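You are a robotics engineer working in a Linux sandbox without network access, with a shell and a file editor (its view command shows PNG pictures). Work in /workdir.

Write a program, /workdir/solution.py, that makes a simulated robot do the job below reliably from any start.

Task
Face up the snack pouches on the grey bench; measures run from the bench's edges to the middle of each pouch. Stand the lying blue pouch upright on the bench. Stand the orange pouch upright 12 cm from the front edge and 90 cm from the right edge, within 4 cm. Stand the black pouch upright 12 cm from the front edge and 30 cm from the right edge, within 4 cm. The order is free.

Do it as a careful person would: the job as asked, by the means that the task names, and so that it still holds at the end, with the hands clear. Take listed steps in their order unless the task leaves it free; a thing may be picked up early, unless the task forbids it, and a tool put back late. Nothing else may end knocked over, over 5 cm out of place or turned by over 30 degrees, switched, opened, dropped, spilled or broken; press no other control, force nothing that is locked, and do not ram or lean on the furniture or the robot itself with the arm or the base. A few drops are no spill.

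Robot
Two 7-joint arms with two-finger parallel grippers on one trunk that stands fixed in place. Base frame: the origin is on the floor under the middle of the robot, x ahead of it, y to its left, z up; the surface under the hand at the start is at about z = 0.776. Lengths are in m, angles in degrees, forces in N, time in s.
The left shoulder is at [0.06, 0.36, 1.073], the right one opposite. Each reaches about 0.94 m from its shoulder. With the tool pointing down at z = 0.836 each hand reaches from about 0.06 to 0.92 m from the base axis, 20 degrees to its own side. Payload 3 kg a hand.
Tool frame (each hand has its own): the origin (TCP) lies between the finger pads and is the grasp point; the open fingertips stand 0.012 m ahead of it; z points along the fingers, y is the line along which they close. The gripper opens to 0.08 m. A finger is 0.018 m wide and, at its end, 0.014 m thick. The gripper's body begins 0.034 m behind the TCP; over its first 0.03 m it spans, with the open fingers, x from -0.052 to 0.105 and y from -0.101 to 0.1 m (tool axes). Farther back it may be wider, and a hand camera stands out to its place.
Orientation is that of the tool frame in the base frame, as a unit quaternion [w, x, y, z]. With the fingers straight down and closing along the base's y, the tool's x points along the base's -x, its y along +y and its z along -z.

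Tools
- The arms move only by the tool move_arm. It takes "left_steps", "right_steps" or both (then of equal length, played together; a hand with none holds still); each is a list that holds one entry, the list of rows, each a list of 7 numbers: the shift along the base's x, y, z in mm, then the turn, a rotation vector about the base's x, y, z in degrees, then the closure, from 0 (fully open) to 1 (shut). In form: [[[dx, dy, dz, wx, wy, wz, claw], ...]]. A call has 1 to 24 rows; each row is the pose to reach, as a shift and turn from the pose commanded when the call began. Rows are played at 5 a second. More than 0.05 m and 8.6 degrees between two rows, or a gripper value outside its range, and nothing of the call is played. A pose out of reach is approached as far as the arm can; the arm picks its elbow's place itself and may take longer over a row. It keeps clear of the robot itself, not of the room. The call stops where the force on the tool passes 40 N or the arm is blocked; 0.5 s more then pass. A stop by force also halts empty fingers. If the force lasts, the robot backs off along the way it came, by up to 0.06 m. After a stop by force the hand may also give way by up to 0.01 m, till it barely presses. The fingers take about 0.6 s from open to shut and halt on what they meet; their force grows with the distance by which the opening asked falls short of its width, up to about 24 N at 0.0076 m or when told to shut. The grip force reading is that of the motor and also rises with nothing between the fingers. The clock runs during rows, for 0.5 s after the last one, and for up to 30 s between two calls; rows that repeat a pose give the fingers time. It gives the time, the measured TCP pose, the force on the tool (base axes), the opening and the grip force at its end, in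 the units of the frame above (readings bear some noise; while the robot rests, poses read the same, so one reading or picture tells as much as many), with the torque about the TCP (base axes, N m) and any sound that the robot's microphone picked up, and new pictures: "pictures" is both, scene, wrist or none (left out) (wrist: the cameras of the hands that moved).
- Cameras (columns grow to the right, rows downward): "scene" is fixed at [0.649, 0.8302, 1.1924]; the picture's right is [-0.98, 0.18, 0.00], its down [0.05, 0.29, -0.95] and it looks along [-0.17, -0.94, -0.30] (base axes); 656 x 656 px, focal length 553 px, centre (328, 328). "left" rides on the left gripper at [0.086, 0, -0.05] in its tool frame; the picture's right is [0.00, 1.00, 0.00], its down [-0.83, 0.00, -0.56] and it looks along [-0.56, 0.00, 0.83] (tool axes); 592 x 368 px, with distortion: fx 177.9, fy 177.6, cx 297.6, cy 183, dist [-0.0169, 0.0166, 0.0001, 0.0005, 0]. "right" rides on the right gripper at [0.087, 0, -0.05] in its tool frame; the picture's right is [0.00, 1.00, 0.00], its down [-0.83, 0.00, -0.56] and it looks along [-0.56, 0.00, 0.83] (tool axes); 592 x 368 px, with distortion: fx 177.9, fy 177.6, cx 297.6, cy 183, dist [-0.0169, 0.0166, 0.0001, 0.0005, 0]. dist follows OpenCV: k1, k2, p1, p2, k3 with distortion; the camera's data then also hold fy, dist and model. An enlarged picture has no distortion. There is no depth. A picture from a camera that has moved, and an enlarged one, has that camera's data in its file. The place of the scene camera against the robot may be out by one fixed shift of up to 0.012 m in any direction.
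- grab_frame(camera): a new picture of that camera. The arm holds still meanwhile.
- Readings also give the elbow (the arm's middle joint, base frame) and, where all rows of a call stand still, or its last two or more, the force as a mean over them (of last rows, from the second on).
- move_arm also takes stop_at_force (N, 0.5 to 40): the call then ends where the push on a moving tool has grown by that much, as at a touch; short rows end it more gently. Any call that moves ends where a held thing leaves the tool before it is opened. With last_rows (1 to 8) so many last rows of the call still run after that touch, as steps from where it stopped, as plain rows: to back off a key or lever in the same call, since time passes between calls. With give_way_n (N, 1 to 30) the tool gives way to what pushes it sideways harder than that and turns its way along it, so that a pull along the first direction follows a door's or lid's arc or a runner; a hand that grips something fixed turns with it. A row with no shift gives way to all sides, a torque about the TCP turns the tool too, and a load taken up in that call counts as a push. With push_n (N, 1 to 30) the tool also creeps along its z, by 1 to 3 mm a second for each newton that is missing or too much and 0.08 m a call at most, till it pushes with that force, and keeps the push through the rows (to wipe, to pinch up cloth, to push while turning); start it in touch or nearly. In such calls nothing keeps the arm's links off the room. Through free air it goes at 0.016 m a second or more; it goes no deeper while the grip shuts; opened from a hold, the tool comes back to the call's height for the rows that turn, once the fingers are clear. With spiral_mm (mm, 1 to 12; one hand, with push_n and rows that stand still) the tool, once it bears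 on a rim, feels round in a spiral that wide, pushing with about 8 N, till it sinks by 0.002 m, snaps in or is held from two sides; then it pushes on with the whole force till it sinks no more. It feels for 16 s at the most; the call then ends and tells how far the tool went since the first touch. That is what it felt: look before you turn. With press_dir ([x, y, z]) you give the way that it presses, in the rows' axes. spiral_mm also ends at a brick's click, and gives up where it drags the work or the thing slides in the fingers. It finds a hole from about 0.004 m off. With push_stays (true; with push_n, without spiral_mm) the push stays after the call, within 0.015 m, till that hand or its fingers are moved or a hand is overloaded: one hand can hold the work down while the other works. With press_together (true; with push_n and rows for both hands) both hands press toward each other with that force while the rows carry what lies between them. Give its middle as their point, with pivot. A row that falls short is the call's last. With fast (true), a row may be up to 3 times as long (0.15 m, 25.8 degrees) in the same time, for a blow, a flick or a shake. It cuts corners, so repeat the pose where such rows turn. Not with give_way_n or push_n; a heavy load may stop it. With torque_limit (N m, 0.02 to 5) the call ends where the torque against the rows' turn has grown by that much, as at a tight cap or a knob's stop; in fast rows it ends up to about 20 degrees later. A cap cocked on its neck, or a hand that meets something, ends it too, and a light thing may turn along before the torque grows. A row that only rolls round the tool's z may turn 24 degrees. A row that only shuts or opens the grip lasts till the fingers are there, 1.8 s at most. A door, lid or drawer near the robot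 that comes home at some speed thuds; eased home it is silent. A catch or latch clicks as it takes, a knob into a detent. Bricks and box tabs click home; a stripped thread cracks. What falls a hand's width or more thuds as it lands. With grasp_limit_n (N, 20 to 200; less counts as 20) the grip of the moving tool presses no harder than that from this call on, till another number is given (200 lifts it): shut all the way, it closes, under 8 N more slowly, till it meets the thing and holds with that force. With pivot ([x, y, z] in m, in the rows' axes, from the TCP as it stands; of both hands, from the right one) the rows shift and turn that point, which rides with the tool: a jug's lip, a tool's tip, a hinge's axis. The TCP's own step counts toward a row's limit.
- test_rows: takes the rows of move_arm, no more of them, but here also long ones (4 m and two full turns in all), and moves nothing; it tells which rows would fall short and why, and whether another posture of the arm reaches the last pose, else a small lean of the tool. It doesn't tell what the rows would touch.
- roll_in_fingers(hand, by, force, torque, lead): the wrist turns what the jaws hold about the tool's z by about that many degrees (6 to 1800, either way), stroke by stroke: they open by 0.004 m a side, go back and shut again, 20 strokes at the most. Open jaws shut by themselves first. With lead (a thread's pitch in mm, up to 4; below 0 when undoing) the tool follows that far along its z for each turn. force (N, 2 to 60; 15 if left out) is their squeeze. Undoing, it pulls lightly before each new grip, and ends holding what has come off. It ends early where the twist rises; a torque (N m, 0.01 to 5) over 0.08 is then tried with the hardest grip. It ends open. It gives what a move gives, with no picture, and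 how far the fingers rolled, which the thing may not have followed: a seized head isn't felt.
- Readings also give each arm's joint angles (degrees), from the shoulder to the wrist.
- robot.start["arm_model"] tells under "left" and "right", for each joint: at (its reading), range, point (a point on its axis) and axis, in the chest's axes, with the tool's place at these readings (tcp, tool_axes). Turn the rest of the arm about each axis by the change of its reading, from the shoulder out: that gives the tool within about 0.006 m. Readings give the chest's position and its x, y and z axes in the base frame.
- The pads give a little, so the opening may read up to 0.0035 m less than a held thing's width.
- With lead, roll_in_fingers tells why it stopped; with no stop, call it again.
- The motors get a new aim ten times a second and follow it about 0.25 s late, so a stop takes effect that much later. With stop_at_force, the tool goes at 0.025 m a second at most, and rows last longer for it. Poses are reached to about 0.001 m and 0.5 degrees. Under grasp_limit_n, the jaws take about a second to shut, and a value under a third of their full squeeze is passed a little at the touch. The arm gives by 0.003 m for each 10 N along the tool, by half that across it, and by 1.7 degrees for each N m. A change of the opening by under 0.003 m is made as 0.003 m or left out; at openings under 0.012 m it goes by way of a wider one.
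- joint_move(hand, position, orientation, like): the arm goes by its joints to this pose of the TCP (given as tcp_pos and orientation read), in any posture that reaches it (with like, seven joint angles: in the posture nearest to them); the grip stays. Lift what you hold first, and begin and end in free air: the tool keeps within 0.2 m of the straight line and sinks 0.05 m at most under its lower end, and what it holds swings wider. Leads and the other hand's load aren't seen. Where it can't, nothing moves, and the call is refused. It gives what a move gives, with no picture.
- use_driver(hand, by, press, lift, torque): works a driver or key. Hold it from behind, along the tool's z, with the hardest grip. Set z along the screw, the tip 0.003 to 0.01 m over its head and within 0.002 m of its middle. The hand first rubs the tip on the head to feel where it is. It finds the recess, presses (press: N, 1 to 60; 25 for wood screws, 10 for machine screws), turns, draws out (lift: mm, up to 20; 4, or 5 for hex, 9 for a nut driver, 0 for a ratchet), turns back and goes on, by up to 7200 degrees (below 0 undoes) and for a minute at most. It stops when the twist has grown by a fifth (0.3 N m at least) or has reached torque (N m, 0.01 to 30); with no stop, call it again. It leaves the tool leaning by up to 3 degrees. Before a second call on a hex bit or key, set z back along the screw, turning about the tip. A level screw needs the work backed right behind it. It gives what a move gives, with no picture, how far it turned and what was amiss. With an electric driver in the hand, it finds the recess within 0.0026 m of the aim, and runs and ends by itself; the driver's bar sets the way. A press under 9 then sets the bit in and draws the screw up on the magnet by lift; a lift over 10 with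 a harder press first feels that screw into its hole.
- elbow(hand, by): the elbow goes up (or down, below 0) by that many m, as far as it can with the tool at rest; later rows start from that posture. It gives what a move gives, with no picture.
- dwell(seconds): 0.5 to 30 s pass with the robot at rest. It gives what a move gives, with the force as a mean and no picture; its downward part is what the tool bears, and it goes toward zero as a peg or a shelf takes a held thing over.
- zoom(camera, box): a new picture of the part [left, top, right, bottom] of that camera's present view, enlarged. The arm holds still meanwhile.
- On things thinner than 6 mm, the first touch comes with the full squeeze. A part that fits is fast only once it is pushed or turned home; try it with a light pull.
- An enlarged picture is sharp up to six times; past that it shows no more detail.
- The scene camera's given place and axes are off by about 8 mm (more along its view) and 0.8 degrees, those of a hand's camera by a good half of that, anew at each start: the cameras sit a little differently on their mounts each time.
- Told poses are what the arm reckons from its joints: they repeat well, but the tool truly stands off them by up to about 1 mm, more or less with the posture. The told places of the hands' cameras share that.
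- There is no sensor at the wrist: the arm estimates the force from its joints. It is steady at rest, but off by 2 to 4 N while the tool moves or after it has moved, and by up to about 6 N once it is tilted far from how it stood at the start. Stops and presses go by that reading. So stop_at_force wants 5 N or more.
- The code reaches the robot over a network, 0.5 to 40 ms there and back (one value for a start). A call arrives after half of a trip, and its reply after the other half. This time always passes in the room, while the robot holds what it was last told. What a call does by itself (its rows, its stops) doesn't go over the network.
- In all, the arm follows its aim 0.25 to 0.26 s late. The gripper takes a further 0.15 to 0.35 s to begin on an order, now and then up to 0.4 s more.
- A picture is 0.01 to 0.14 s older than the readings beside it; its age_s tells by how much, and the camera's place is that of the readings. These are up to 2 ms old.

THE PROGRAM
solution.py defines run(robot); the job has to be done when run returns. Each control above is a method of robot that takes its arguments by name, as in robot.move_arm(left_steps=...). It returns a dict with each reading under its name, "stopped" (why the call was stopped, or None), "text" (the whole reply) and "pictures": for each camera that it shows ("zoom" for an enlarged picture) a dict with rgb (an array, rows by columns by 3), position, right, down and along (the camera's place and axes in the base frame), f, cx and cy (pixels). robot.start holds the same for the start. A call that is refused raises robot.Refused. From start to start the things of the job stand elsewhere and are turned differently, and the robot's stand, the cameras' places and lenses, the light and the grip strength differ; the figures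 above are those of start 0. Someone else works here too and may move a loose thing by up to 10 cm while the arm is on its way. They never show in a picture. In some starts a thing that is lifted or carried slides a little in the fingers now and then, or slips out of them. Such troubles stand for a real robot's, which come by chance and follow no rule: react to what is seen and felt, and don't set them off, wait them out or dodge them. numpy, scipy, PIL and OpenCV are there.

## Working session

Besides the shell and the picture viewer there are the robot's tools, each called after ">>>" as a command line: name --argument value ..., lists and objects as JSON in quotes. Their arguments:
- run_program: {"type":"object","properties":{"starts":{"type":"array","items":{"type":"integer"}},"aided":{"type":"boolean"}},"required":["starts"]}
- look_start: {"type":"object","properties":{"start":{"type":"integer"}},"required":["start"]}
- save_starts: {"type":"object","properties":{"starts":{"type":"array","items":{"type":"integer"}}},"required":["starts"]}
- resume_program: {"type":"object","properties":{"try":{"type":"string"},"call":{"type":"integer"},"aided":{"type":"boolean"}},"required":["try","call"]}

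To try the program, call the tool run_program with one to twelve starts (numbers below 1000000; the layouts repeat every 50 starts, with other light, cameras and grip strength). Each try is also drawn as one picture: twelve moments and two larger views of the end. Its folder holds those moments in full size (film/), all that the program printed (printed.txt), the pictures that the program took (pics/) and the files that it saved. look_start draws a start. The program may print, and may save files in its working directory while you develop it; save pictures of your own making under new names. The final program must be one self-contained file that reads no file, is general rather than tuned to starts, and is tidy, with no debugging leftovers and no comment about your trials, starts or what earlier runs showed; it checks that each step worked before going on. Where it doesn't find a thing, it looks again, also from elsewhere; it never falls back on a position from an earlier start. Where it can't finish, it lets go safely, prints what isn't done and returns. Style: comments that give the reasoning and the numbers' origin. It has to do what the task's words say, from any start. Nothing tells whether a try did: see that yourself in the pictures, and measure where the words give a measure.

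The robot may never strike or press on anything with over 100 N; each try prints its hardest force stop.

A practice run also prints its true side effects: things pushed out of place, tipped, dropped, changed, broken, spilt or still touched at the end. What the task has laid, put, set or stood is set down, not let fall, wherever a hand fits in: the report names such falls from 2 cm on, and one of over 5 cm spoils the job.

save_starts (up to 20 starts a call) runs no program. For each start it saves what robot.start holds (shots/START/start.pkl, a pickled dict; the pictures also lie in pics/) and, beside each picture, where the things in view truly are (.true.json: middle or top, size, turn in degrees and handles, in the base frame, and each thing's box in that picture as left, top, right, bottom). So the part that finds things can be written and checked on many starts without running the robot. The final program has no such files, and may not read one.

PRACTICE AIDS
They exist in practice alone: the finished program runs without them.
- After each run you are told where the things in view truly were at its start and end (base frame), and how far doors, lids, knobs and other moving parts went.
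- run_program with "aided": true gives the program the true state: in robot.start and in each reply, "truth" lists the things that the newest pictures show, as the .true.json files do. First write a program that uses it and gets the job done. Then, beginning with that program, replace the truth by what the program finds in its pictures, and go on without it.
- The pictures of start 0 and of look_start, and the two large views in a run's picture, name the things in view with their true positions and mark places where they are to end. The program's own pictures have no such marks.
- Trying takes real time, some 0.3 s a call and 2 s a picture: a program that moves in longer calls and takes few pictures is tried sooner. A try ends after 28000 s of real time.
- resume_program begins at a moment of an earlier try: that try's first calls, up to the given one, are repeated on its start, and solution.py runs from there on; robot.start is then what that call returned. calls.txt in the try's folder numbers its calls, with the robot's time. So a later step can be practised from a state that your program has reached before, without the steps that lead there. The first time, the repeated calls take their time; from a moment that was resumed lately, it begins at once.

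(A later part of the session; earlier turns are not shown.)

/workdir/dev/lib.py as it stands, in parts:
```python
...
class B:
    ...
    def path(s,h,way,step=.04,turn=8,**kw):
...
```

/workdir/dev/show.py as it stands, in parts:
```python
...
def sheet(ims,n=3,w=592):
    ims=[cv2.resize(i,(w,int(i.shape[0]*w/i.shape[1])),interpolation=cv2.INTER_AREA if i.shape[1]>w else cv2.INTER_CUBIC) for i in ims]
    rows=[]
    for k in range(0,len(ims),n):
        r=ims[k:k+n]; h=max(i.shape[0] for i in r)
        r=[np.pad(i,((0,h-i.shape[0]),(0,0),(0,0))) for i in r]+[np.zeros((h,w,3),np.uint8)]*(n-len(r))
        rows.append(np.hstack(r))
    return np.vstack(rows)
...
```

View /workdir/dev/v.png

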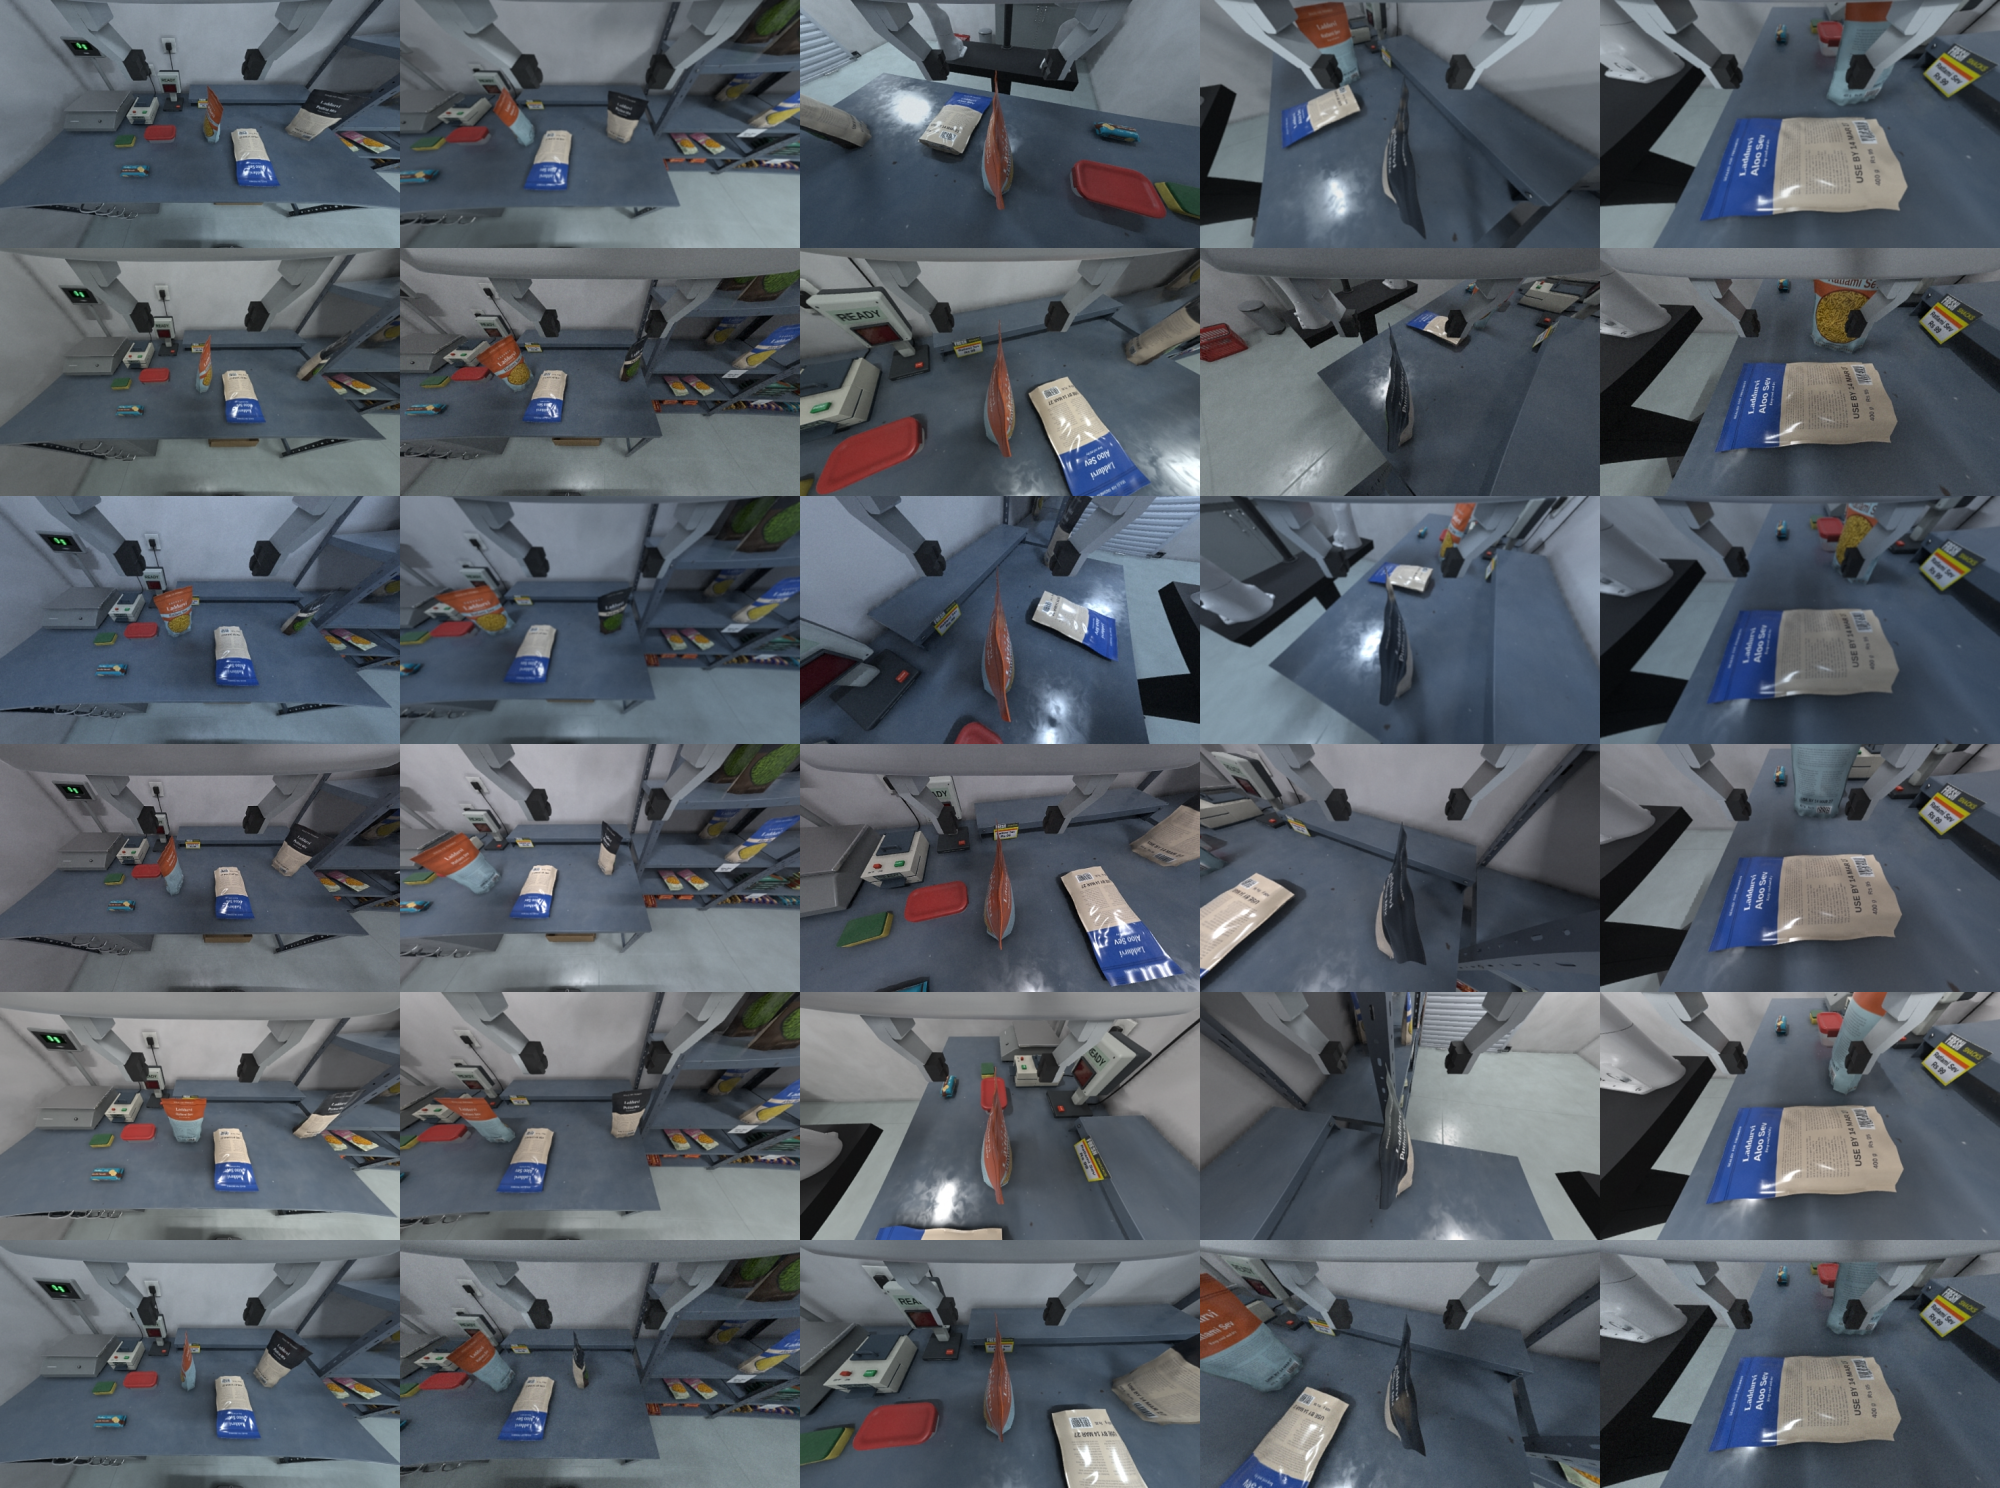

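```bash
cd /workdir; ls; ls dev runs; cat dev/lib.py dev/geo.py dev/data.py dev/show.py dev/last.sh dev/pr.sh
```

```text
dev
pics
runs
shots
solution.py
start0
dev:
data.py
e1.py
e2.py
e3.py
e4.py
e5.py
e6.py
e7.py
e8.py
geo.py
last.sh
lib.py
pr.sh
sheet.py
sheet0.png
sheet1.png
sheet2.png
sheet2.py
show.py
t1.py
t2.py
t3.py
t4.py
tab.py
v.png
w.png
z.png

runs:
002_start1
004_start0
005_start4
006_start4
007_start4
008_start3
008_start4
008_start5
009_start2
009_start8
010_start2
010_start8
011_start0
011_start1
011_start10
011_start11
011_start12
011_start2
011_start3
011_start4
011_start5
011_start6
011_start7
011_start9
import numpy as np, cv2, pickle
from scipy.spatial.transform import Rotation as Rot
DOWN=Rot.from_quat([0,1,0,0])
def rz(a): return Rot.from_euler('z',a,degrees=True)
def ry(a): return Rot.from_euler('y',a,degrees=True)
def rx(a): return Rot.from_euler('x',a,degrees=True)
class B:
    def __init__(s,robot):
        s.r=robot; s.last=robot.start; s.p={}; s.R={}; s.g={}; s.n=0; s.log=[]
        for h in('left','right'):
            s.sync(h); s.g[h]=0. if s.last[h+'_width']>.07 else 1.
    def sync(s,h):
        q=s.last[h+'_orientation']; s.p[h]=np.array(s.last[h+'_tcp_pos']); s.R[h]=Rot.from_quat([*q[1:],q[0]])
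    def dense(s,h,way,step,turn):
        p,R,g=s.p[h],s.R[h],s.g[h]; out=[]
        for p1,R1,g1 in way:
            p1=p if p1 is None else np.array(p1,float); R1=R if R1 is None else R1; g1=g if g1 is None else g1
            v=(R1*R.inv()).as_rotvec()
            n=int(max(1,np.ceil(np.linalg.norm(p1-p)/step),np.ceil(np.degrees(np.linalg.norm(v))/turn)))
            for i in range(1,n+1): out.append((p+(p1-p)*i/n,Rot.from_rotvec(v*i/n)*R,g+(g1-g)*i/n))
            p,R,g=p1,R1,g1
        return out
    def rows(s,h,ps):
        return [[[*map(float,(p-s.p[h])*1e3),*map(float,(R*s.R[h].inv()).as_rotvec(degrees=True)),float(g)] for p,R,g in ps]]
    def path(s,h,way,step=.04,turn=8,**kw):
        ps=s.dense(h,way,step,turn)
        for i in range(0,len(ps),24):
            c=ps[i:i+24]
            s.last=s.r.move_arm(**{h+'_steps':s.rows(h,c)},**kw)
            s.p[h],s.R[h],s.g[h]=c[-1]
            e=np.linalg.norm(s.p[h]-s.last[h+'_tcp_pos'])
            if s.last['stopped'] or e>.004:
                print('STOP',h,round(e,4),s.last['stopped']); s.sync(h); return False
        return True
    def go(s,h,p=None,R=None,g=None,**kw): return s.path(h,[(p,R,g)],**kw)
    def test(s,h,way):
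        return s.r.test_rows(**{h+'_steps':s.rows(h,way)})
    def snap(s,cam,tag='',box=None):
        r=s.r.grab_frame(camera=cam) if box is None else s.r.zoom(camera=cam,box=box)
        pic=list(r['pictures'].values())[0]
        s.log.append(dict(tag=tag,cam=cam,pic=pic,truth=r.get('truth'),read={k:v for k,v in s.last.items() if k not in('pictures','arm_model')}))
        pickle.dump(s.log,open('log.pkl','wb'))
        return r
    def state(s,h,tag=''):
        l=s.last; print(tag,'t',l['t'],'p',l[h+'_tcp_pos'],'F',l[h+'_ft_force'],'M',l[h+'_moment'],'w',l[h+'_width'],l[h+'_grip_force'],'q',l[h+'_joint angles'])
def thing(r,name):
    t=r['truth']; t=t['things'] if isinstance(t,dict) else t
    for x in t:
        if name in x['name']: return x
def axes(p): return np.array([p['right'],p['down'],p['along']],float)
CAMAX=np.array([[0,1,0],[-.827,0,-.562],[-.562,0,.827]])
def zoomat(b,h,X,size,tag=''):
    R=b.R[h].as_matrix(); pos=b.p[h]+R@[.086,0,-.05]; A=CAMAX@R.T
    c=A@(np.array(X)-pos); u=178*c[0]/c[2]+297.6; v=178*c[1]/c[2]+183; r=178*size/c[2]/2
    box=[int(max(0,u-r)),int(max(0,v-r*.62)),int(min(591,u+r)),int(min(367,v+r*.62))]
    return b.snap(h,tag,box=box)
import numpy as np,cv2
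def axes(p): return np.array([p['right'],p['down'],p['along']],float)
def proj(p,X):
    c=(np.asarray(X,float)-p['position'])@axes(p).T
    x,y=c[...,0]/c[...,2],c[...,1]/c[...,2]
    if 'dist' in p:
        k1,k2,p1,p2,k3=p['dist']; r=x*x+y*y; k=1+k1*r+k2*r*r+k3*r**3
        x,y=x*k+2*p1*x*y+p2*(r+2*x*x),y*k+p1*(r+2*y*y)+2*p2*x*y
    return np.stack([p['f']*x+p['cx'],p.get('fy',p['f'])*y+p['cy']],-1)
def ray(p,uv):
    K=np.array([[p['f'],0,p['cx']],[0,p.get('fy',p['f']),p['cy']],[0,0,1]])
    n=cv2.undistortPoints(np.array(uv,float).reshape(-1,1,2),K,np.array(p.get('dist',np.zeros(5)),float)).reshape(-1,2)
    d=np.c_[n,np.ones(len(n))]@axes(p); return d/np.linalg.norm(d,axis=1)[:,None]
def tri(obs):
    A=np.zeros((3,3));b=np.zeros(3)
    for p,uv in obs:
        d=ray(p,uv)[0]; M=np.eye(3)-np.outer(d,d); A+=M; b+=M@p['position']
    X=np.linalg.solve(A,b); return X,[np.round(proj(p,X)-uv,1) for p,uv in obs]
def onz(p,uv,z):
    d=ray(p,uv); return p['position']+d*((z-p['position'][2])/d[:,2])[:,None]
import json,pickle,os,glob,numpy as np
def start(s):
    T={}
    for c in('scene','left','right'):
        for t in json.load(open(f'/workdir/shots/{s}/pics/000_{c}.true.json'))['things']: T[t['name'].split()[0]]=t
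    return pickle.load(open(f'/workdir/shots/{s}/start.pkl','rb')),T
import sys,pickle,cv2,numpy as np
def sheet(ims,n=3,w=592):
    ims=[cv2.resize(i,(w,int(i.shape[0]*w/i.shape[1])),interpolation=cv2.INTER_AREA if i.shape[1]>w else cv2.INTER_CUBIC) for i in ims]
    rows=[]
    for k in range(0,len(ims),n):
        r=ims[k:k+n]; h=max(i.shape[0] for i in r)
        r=[np.pad(i,((0,h-i.shape[0]),(0,0),(0,0))) for i in r]+[np.zeros((h,w,3),np.uint8)]*(n-len(r))
        rows.append(np.hstack(r))
    return np.vstack(rows)
if __name__=='__main__':
    L=pickle.load(open(sys.argv[1]+'/log.pkl','rb'))
    n=int(sys.argv[2]) if len(sys.argv)>2 else 3
    idx=eval(sys.argv[3]) if len(sys.argv)>3 else range(len(L))
    w=int(sys.argv[4]) if len(sys.argv)>4 else 592
    ims=[]
    for i in idx:
        l=L[i]; im=l['pic']['rgb'][...,::-1]
        if l['pic']['down'][2]>0: im=im[::-1,::-1]
        im=im.copy(); cv2.putText(im,f"{i} {l['tag']}",(4,16),0,.5,(0,255,255),1); ims.append(im)
    cv2.imwrite('dev/v.png',sheet(ims,n,w))
cd /workdir; date; d=$(ls -d runs/* | tail -1); echo $d; cat $d/printed.txt | sed "s/'name': //; s/'centre'/c/"; python3 dev/show.py $d "$@"
sed -E "s/'name': '[a-z ]*', //; s/'centre'/c/; s/ M \[[^]]*\]//; s/ q \[[^]]*\]//; s/'corners': \[.*\]\], //" $1/printed.txt | grep -v "^{" | awk '/^    /{printf "%s",$0; next}{printf "\n%s",$0}' | cut -c1-220
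```

```bash
cd /workdir; cat dev/e5.py; echo ------; cat dev/e8.py; cat start0/pics/000_left.json
```

```text
def run(robot):
    b=B(robot); Z=.776
    T={}
    def upd(r):
        for t in r['truth']: T[t['name'].split()[0]]=t
    upd(robot.start)
    c=np.array(T['aloo']['centre']); xe=c[0]-.199; ye=c[1]-.57
    def rep(tag,name,h,cams):
        b.state(h,tag)
        for k in cams: upd(b.snap(k,tag))
        print('   ',T[name])
    home={'left':[xe+.03,ye+.9,1.28],'right':[xe+.03,ye+.28,1.28]}
    for h in home: b.go(h,home[h],DOWN)
    rep('survey','aloo','right',('left','right'))
    for name,h,o,gy,sg in(('ratlami','left','right',.9,-1),('pudina','right','left',.3,1)):
        t=T[name]; c=np.array(t['centre']); turn=(-90-t['yaw']+180)%360-180
        best=None
        for lean in(0,8,16,24):
          for fin in(90*sg,-90*sg):
            for tn in(turn,turn-360*np.sign(turn)):
                a=fin-tn
                if not -110<a*sg<205 or best: continue
                Rg=ry(-lean)*rz(a)*DOWN; P=np.array([c[0],c[1],1.037])
                way=[(np.array(home[h]),rz(a/2)*DOWN,0),(P+[0,0,.07],Rg,0),(P,Rg,0)]
                r=b.test(h,way); print(lean,a,r['text'])
                if 'every' in r['text']: best=(a,fin,Rg)
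        a,fin,Rg=best
        b.path(h,[(np.array(home[h]),rz(a/2)*DOWN,0),(P+[-.08,0,.13],Rg,0),(P+[0,0,.07],Rg,0)]); rep('pre',name,h,(h,o))
        if np.linalg.norm(np.array(T[name]['centre'])[:2]-P[:2])>.01:
            print('MOVED'); P[:2]=T[name]['centre'][:2]; b.go(h,P+[0,0,.07])
        b.go(h,P,step=.02); rep('around',name,h,(h,))
        b.path(h,[(None,None,1)]*2); b.state(h,'shut')
        b.go(h,P+[0,0,.025],step=.0125); rep('lift',name,h,(h,o))
        G=np.array([xe+.12,ye+gy,1.037]); mid=(P+G)/2+[0,0,.025]
        b.path(h,[(mid,rz(a)*DOWN,None),(mid*.5+G*.5+[0,0,.0125],rz((a+fin)/2)*DOWN,None),(G+[0,0,.025],rz(fin)*DOWN,None)]+[(None,None,None)]*5,step=.015); rep('carried',name,h,(h,o))
        b.go(h,G,step=.005); rep('down',name,h,(h,o))
        b.go(h,g=.5); b.go(h,g=0);  rep('open',name,h,(h,))
        b.go(h,G+[0,0,.08],step=.02); rep('clear',name,h,(h,o))
        b.go(h,home[h],DOWN)
    h='right'; V=rz(90)*DOWN; name='aloo'; o='left'
    c=np.array(T[name]['centre'])
    b.go(h,[c[0]-.03,c[1],1.15],V,.3)
    b.go(h,[c[0]+.04,c[1],.90]); rep('above',name,h,(h,o))
    c=np.array(T[name]['centre'])
    b.go(h,[c[0]+.04,c[1],.875])
    b.go(h,[c[0]+.04,c[1],.83],stop_at_force=6)
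    b.go(h,b.p[h]+[xe+.088-c[0],0,0],step=.01)
    b.go(h,b.p[h]+[0,0,.06]); rep('off',name,h,(h,o))
    top=np.mean(T[name]['corners'][2:],0)
    th=35; R=ry(-(90-th))*V
    G=np.array([top[0]+.03,top[1],Z+.012])
    b.go(h,[xe-.06,top[1],.92],R,.4)
    b.go(h,G+[-.06,0,0]); rep('pre',name,h,(h,o))
    b.go(h,G,step=.015)
    b.path(h,[(None,None,1),(None,None,1)]); b.state(h,'shut')
    piv=np.array([top[0]+.283,top[1],Z]); L=.26
    way=[]
    for a in range(5,91,5):
        r=np.radians(a); off=.037*min(1,a/45)
        p=piv+L*np.array([-np.cos(r),0,np.sin(r)])+off*np.array([np.sin(r),0,np.cos(r)])+[0,0,.012*(1-a/90)+.03*(a/90)**2]
        way.append((p,ry(-(90-max(th,a)))*V,None))
    b.path(h,way,step=.02); rep('90',name,h,(h,o))
    G=np.array([xe+.12,ye+.6,1.037])
    b.path(h,[(G+[0,0,.03],None,None)]+[(None,None,None)]*5,step=.015); rep('carried',name,h,(h,o))
    b.go(h,G,step=.005); rep('down',name,h,(h,o))
    b.go(h,g=.5); b.go(h,g=0); b.state(h,'open')
    b.go(h,G+[0,0,.08],step=.02); rep('clear',name,h,(h,o))
    b.go(h,home[h],DOWN); rep('final',name,h,(h,o,'scene'))
    print(T)
------
def run(robot):
    b=B(robot)
    home={'left':[.40,.25,1.33],'right':[.40,-.25,1.33]}; HR=ry(-8)*DOWN
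    for h in home: b.path(h,[([*b.p[h][:2],1.2],None,None),(home[h],HR,None)]); b.state(h)
    T={}
    for h in home:
        for t in b.snap(h,'survey')['truth']: T[t['name'].split()[0]]=t
    for name,h,sg in(('ratlami','left',-1),('pudina','right',1)):
        t=T[name]; c=np.array(t['centre']); turn=(-90-t['yaw']+180)%360-180
        best=None
        for lean in(0,8,16,24):
          for fin in(90*sg,-90*sg):
            for tn in(turn,turn-360*np.sign(turn)):
                a=fin-tn
                if not -110<a*sg<205 or best: continue
                Rg=ry(-lean)*rz(a)*DOWN; P=np.array([c[0],c[1],1.12])
                way=[(np.array([.5,c[1]*.8,1.25]),rz(a/2)*DOWN,0),(P,Rg,0)]
                if 'every' in b.test(h,way)['text']: best=(a,way); print(name,lean,a)
        if best:
            b.path(h,best[1]); b.state(h); b.snap(h,name); b.path(h,[best[1][0],(home[h],HR,None)])
    c=np.array(T['aloo']['centre']); h='right'
    b.path(h,[([c[0]-.05,c[1],1.15],rz(90)*DOWN,None),([c[0],c[1],.97],None,None)]); b.state(h); b.snap(h,'aloo'); b.snap('left','aloo')
{"position": [0.4007, 0.2652, 1.1106], "right": [-0.001, 1.0, -0.0006], "down": [0.827, 0.0011, 0.5622], "along": [0.5622, 0.0001, -0.8271], "f": 177.9, "cx": 297.6, "cy": 183.0, "fy": 177.6, "dist": [-0.0169, 0.0166, 0.0001, 0.0005, 0], "model": "radial", "age_s": 0.023}
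```

```bash
cd /workdir; python3 dev/show.py runs/011_start3 2 "[0,1,2,3,4,5]" 888; python3 - <<'E'
import pickle
L=pickle.load(open('runs/011_start3/log.pkl','rb'))
for t in L[0]['truth']+L[1]['truth']: print(t)
E
```

```text
{'name': 'aloo sev pouch', 'centre': [0.649, 0.03, 0.814], 'size': [0.185, 0.076, 0.283], 'yaw': -90.0, 'tilt': 90, 'foot_top_z': [0.776, 0.852]}
{'name': 'ratlami sev pouch', 'centre': [0.788, 0.256, 0.917], 'size': [0.185, 0.08, 0.283], 'yaw': -55.0, 'tilt': 0, 'foot_top_z': [0.776, 1.059]}
{'name': 'pudina mix pouch', 'centre': [0.828, -0.232, 0.917], 'size': [0.185, 0.078, 0.282], 'yaw': -131.0, 'tilt': 0, 'foot_top_z': [0.776, 1.058]}
{'name': 'aloo sev pouch', 'centre': [0.649, 0.03, 0.814], 'size': [0.185, 0.076, 0.283], 'yaw': -90.0, 'tilt': 90, 'foot_top_z': [0.776, 0.852]}
{'name': 'ratlami sev pouch', 'centre': [0.788, 0.256, 0.917], 'size': [0.185, 0.08, 0.283], 'yaw': -55.0, 'tilt': 0, 'foot_top_z': [0.776, 1.059]}
{'name': 'pudina mix pouch', 'centre': [0.828, -0.232, 0.917], 'size': [0.185, 0.078, 0.282], 'yaw': -131.0, 'tilt': 0, 'foot_top_z': [0.776, 1.058]}
```

View /workdir/dev/v.png

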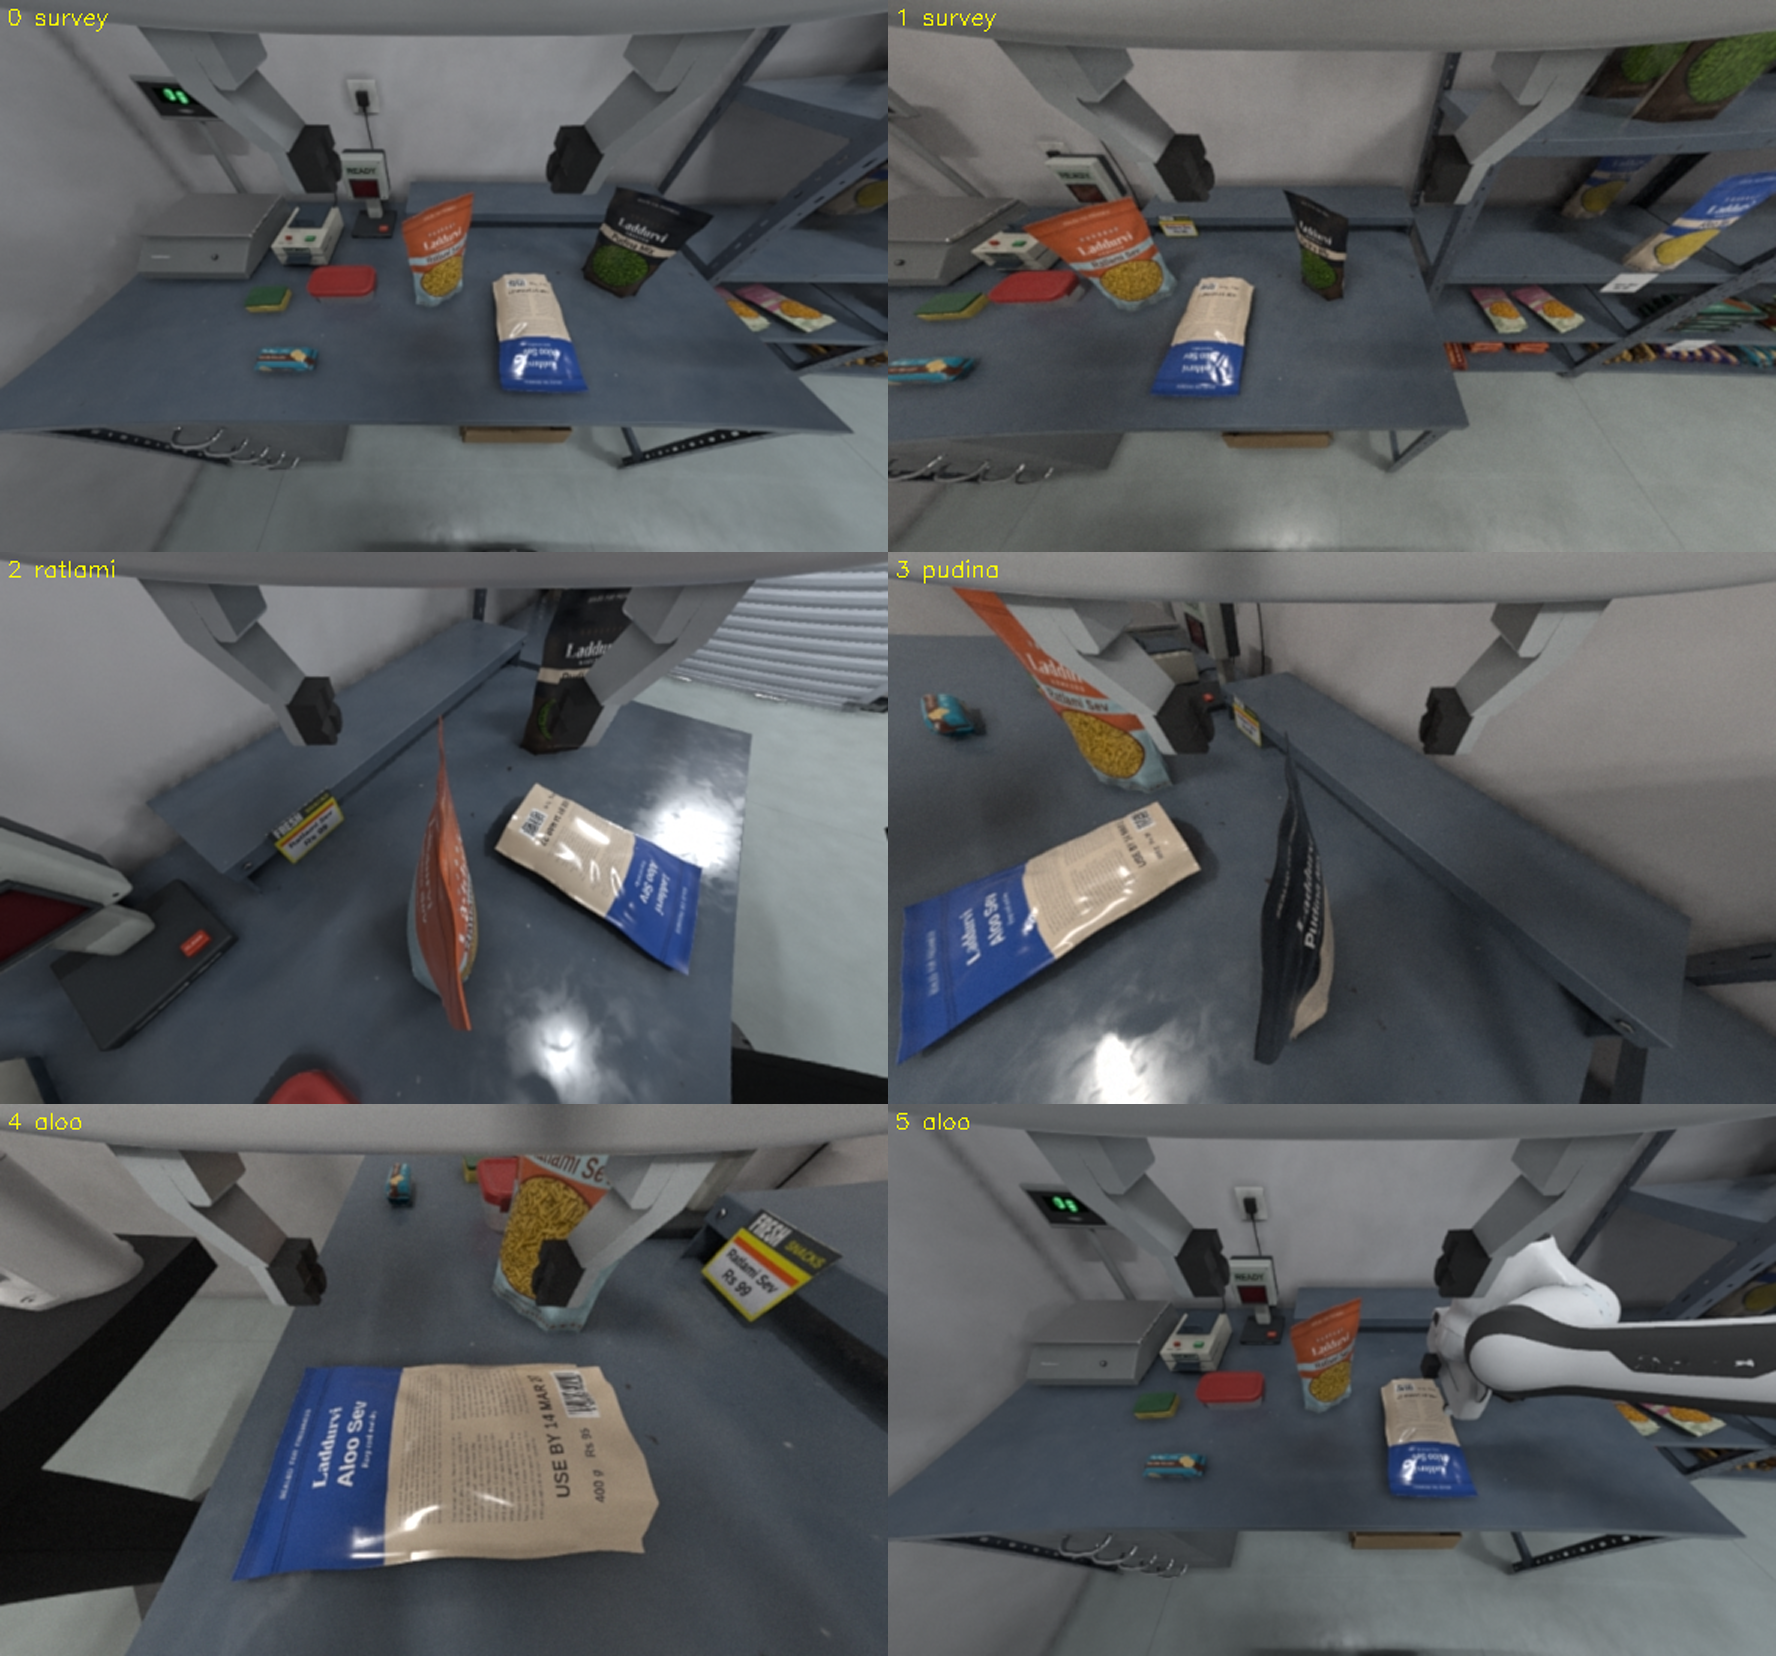

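```bash
cd /workdir; python3 - <<'E'
import pickle,sys,cv2
sys.path.insert(0,'dev')
from show import sheet
ims=[]
for s in [0,1,2,4,5,6,7,9,10,11,12]:
    L=pickle.load(open(f'runs/011_start{s}/log.pkl','rb'))
    for i in (1,):
        im=L[i]['pic']['rgb'][::-1,::-1,::-1].copy(); cv2.putText(im,f"{s}",(4,16),0,.5,(0,255,255),1); ims.append(im)
cv2.imwrite('dev/v.png',sheet(ims,3,592))
E
```

```text
(no output)
```

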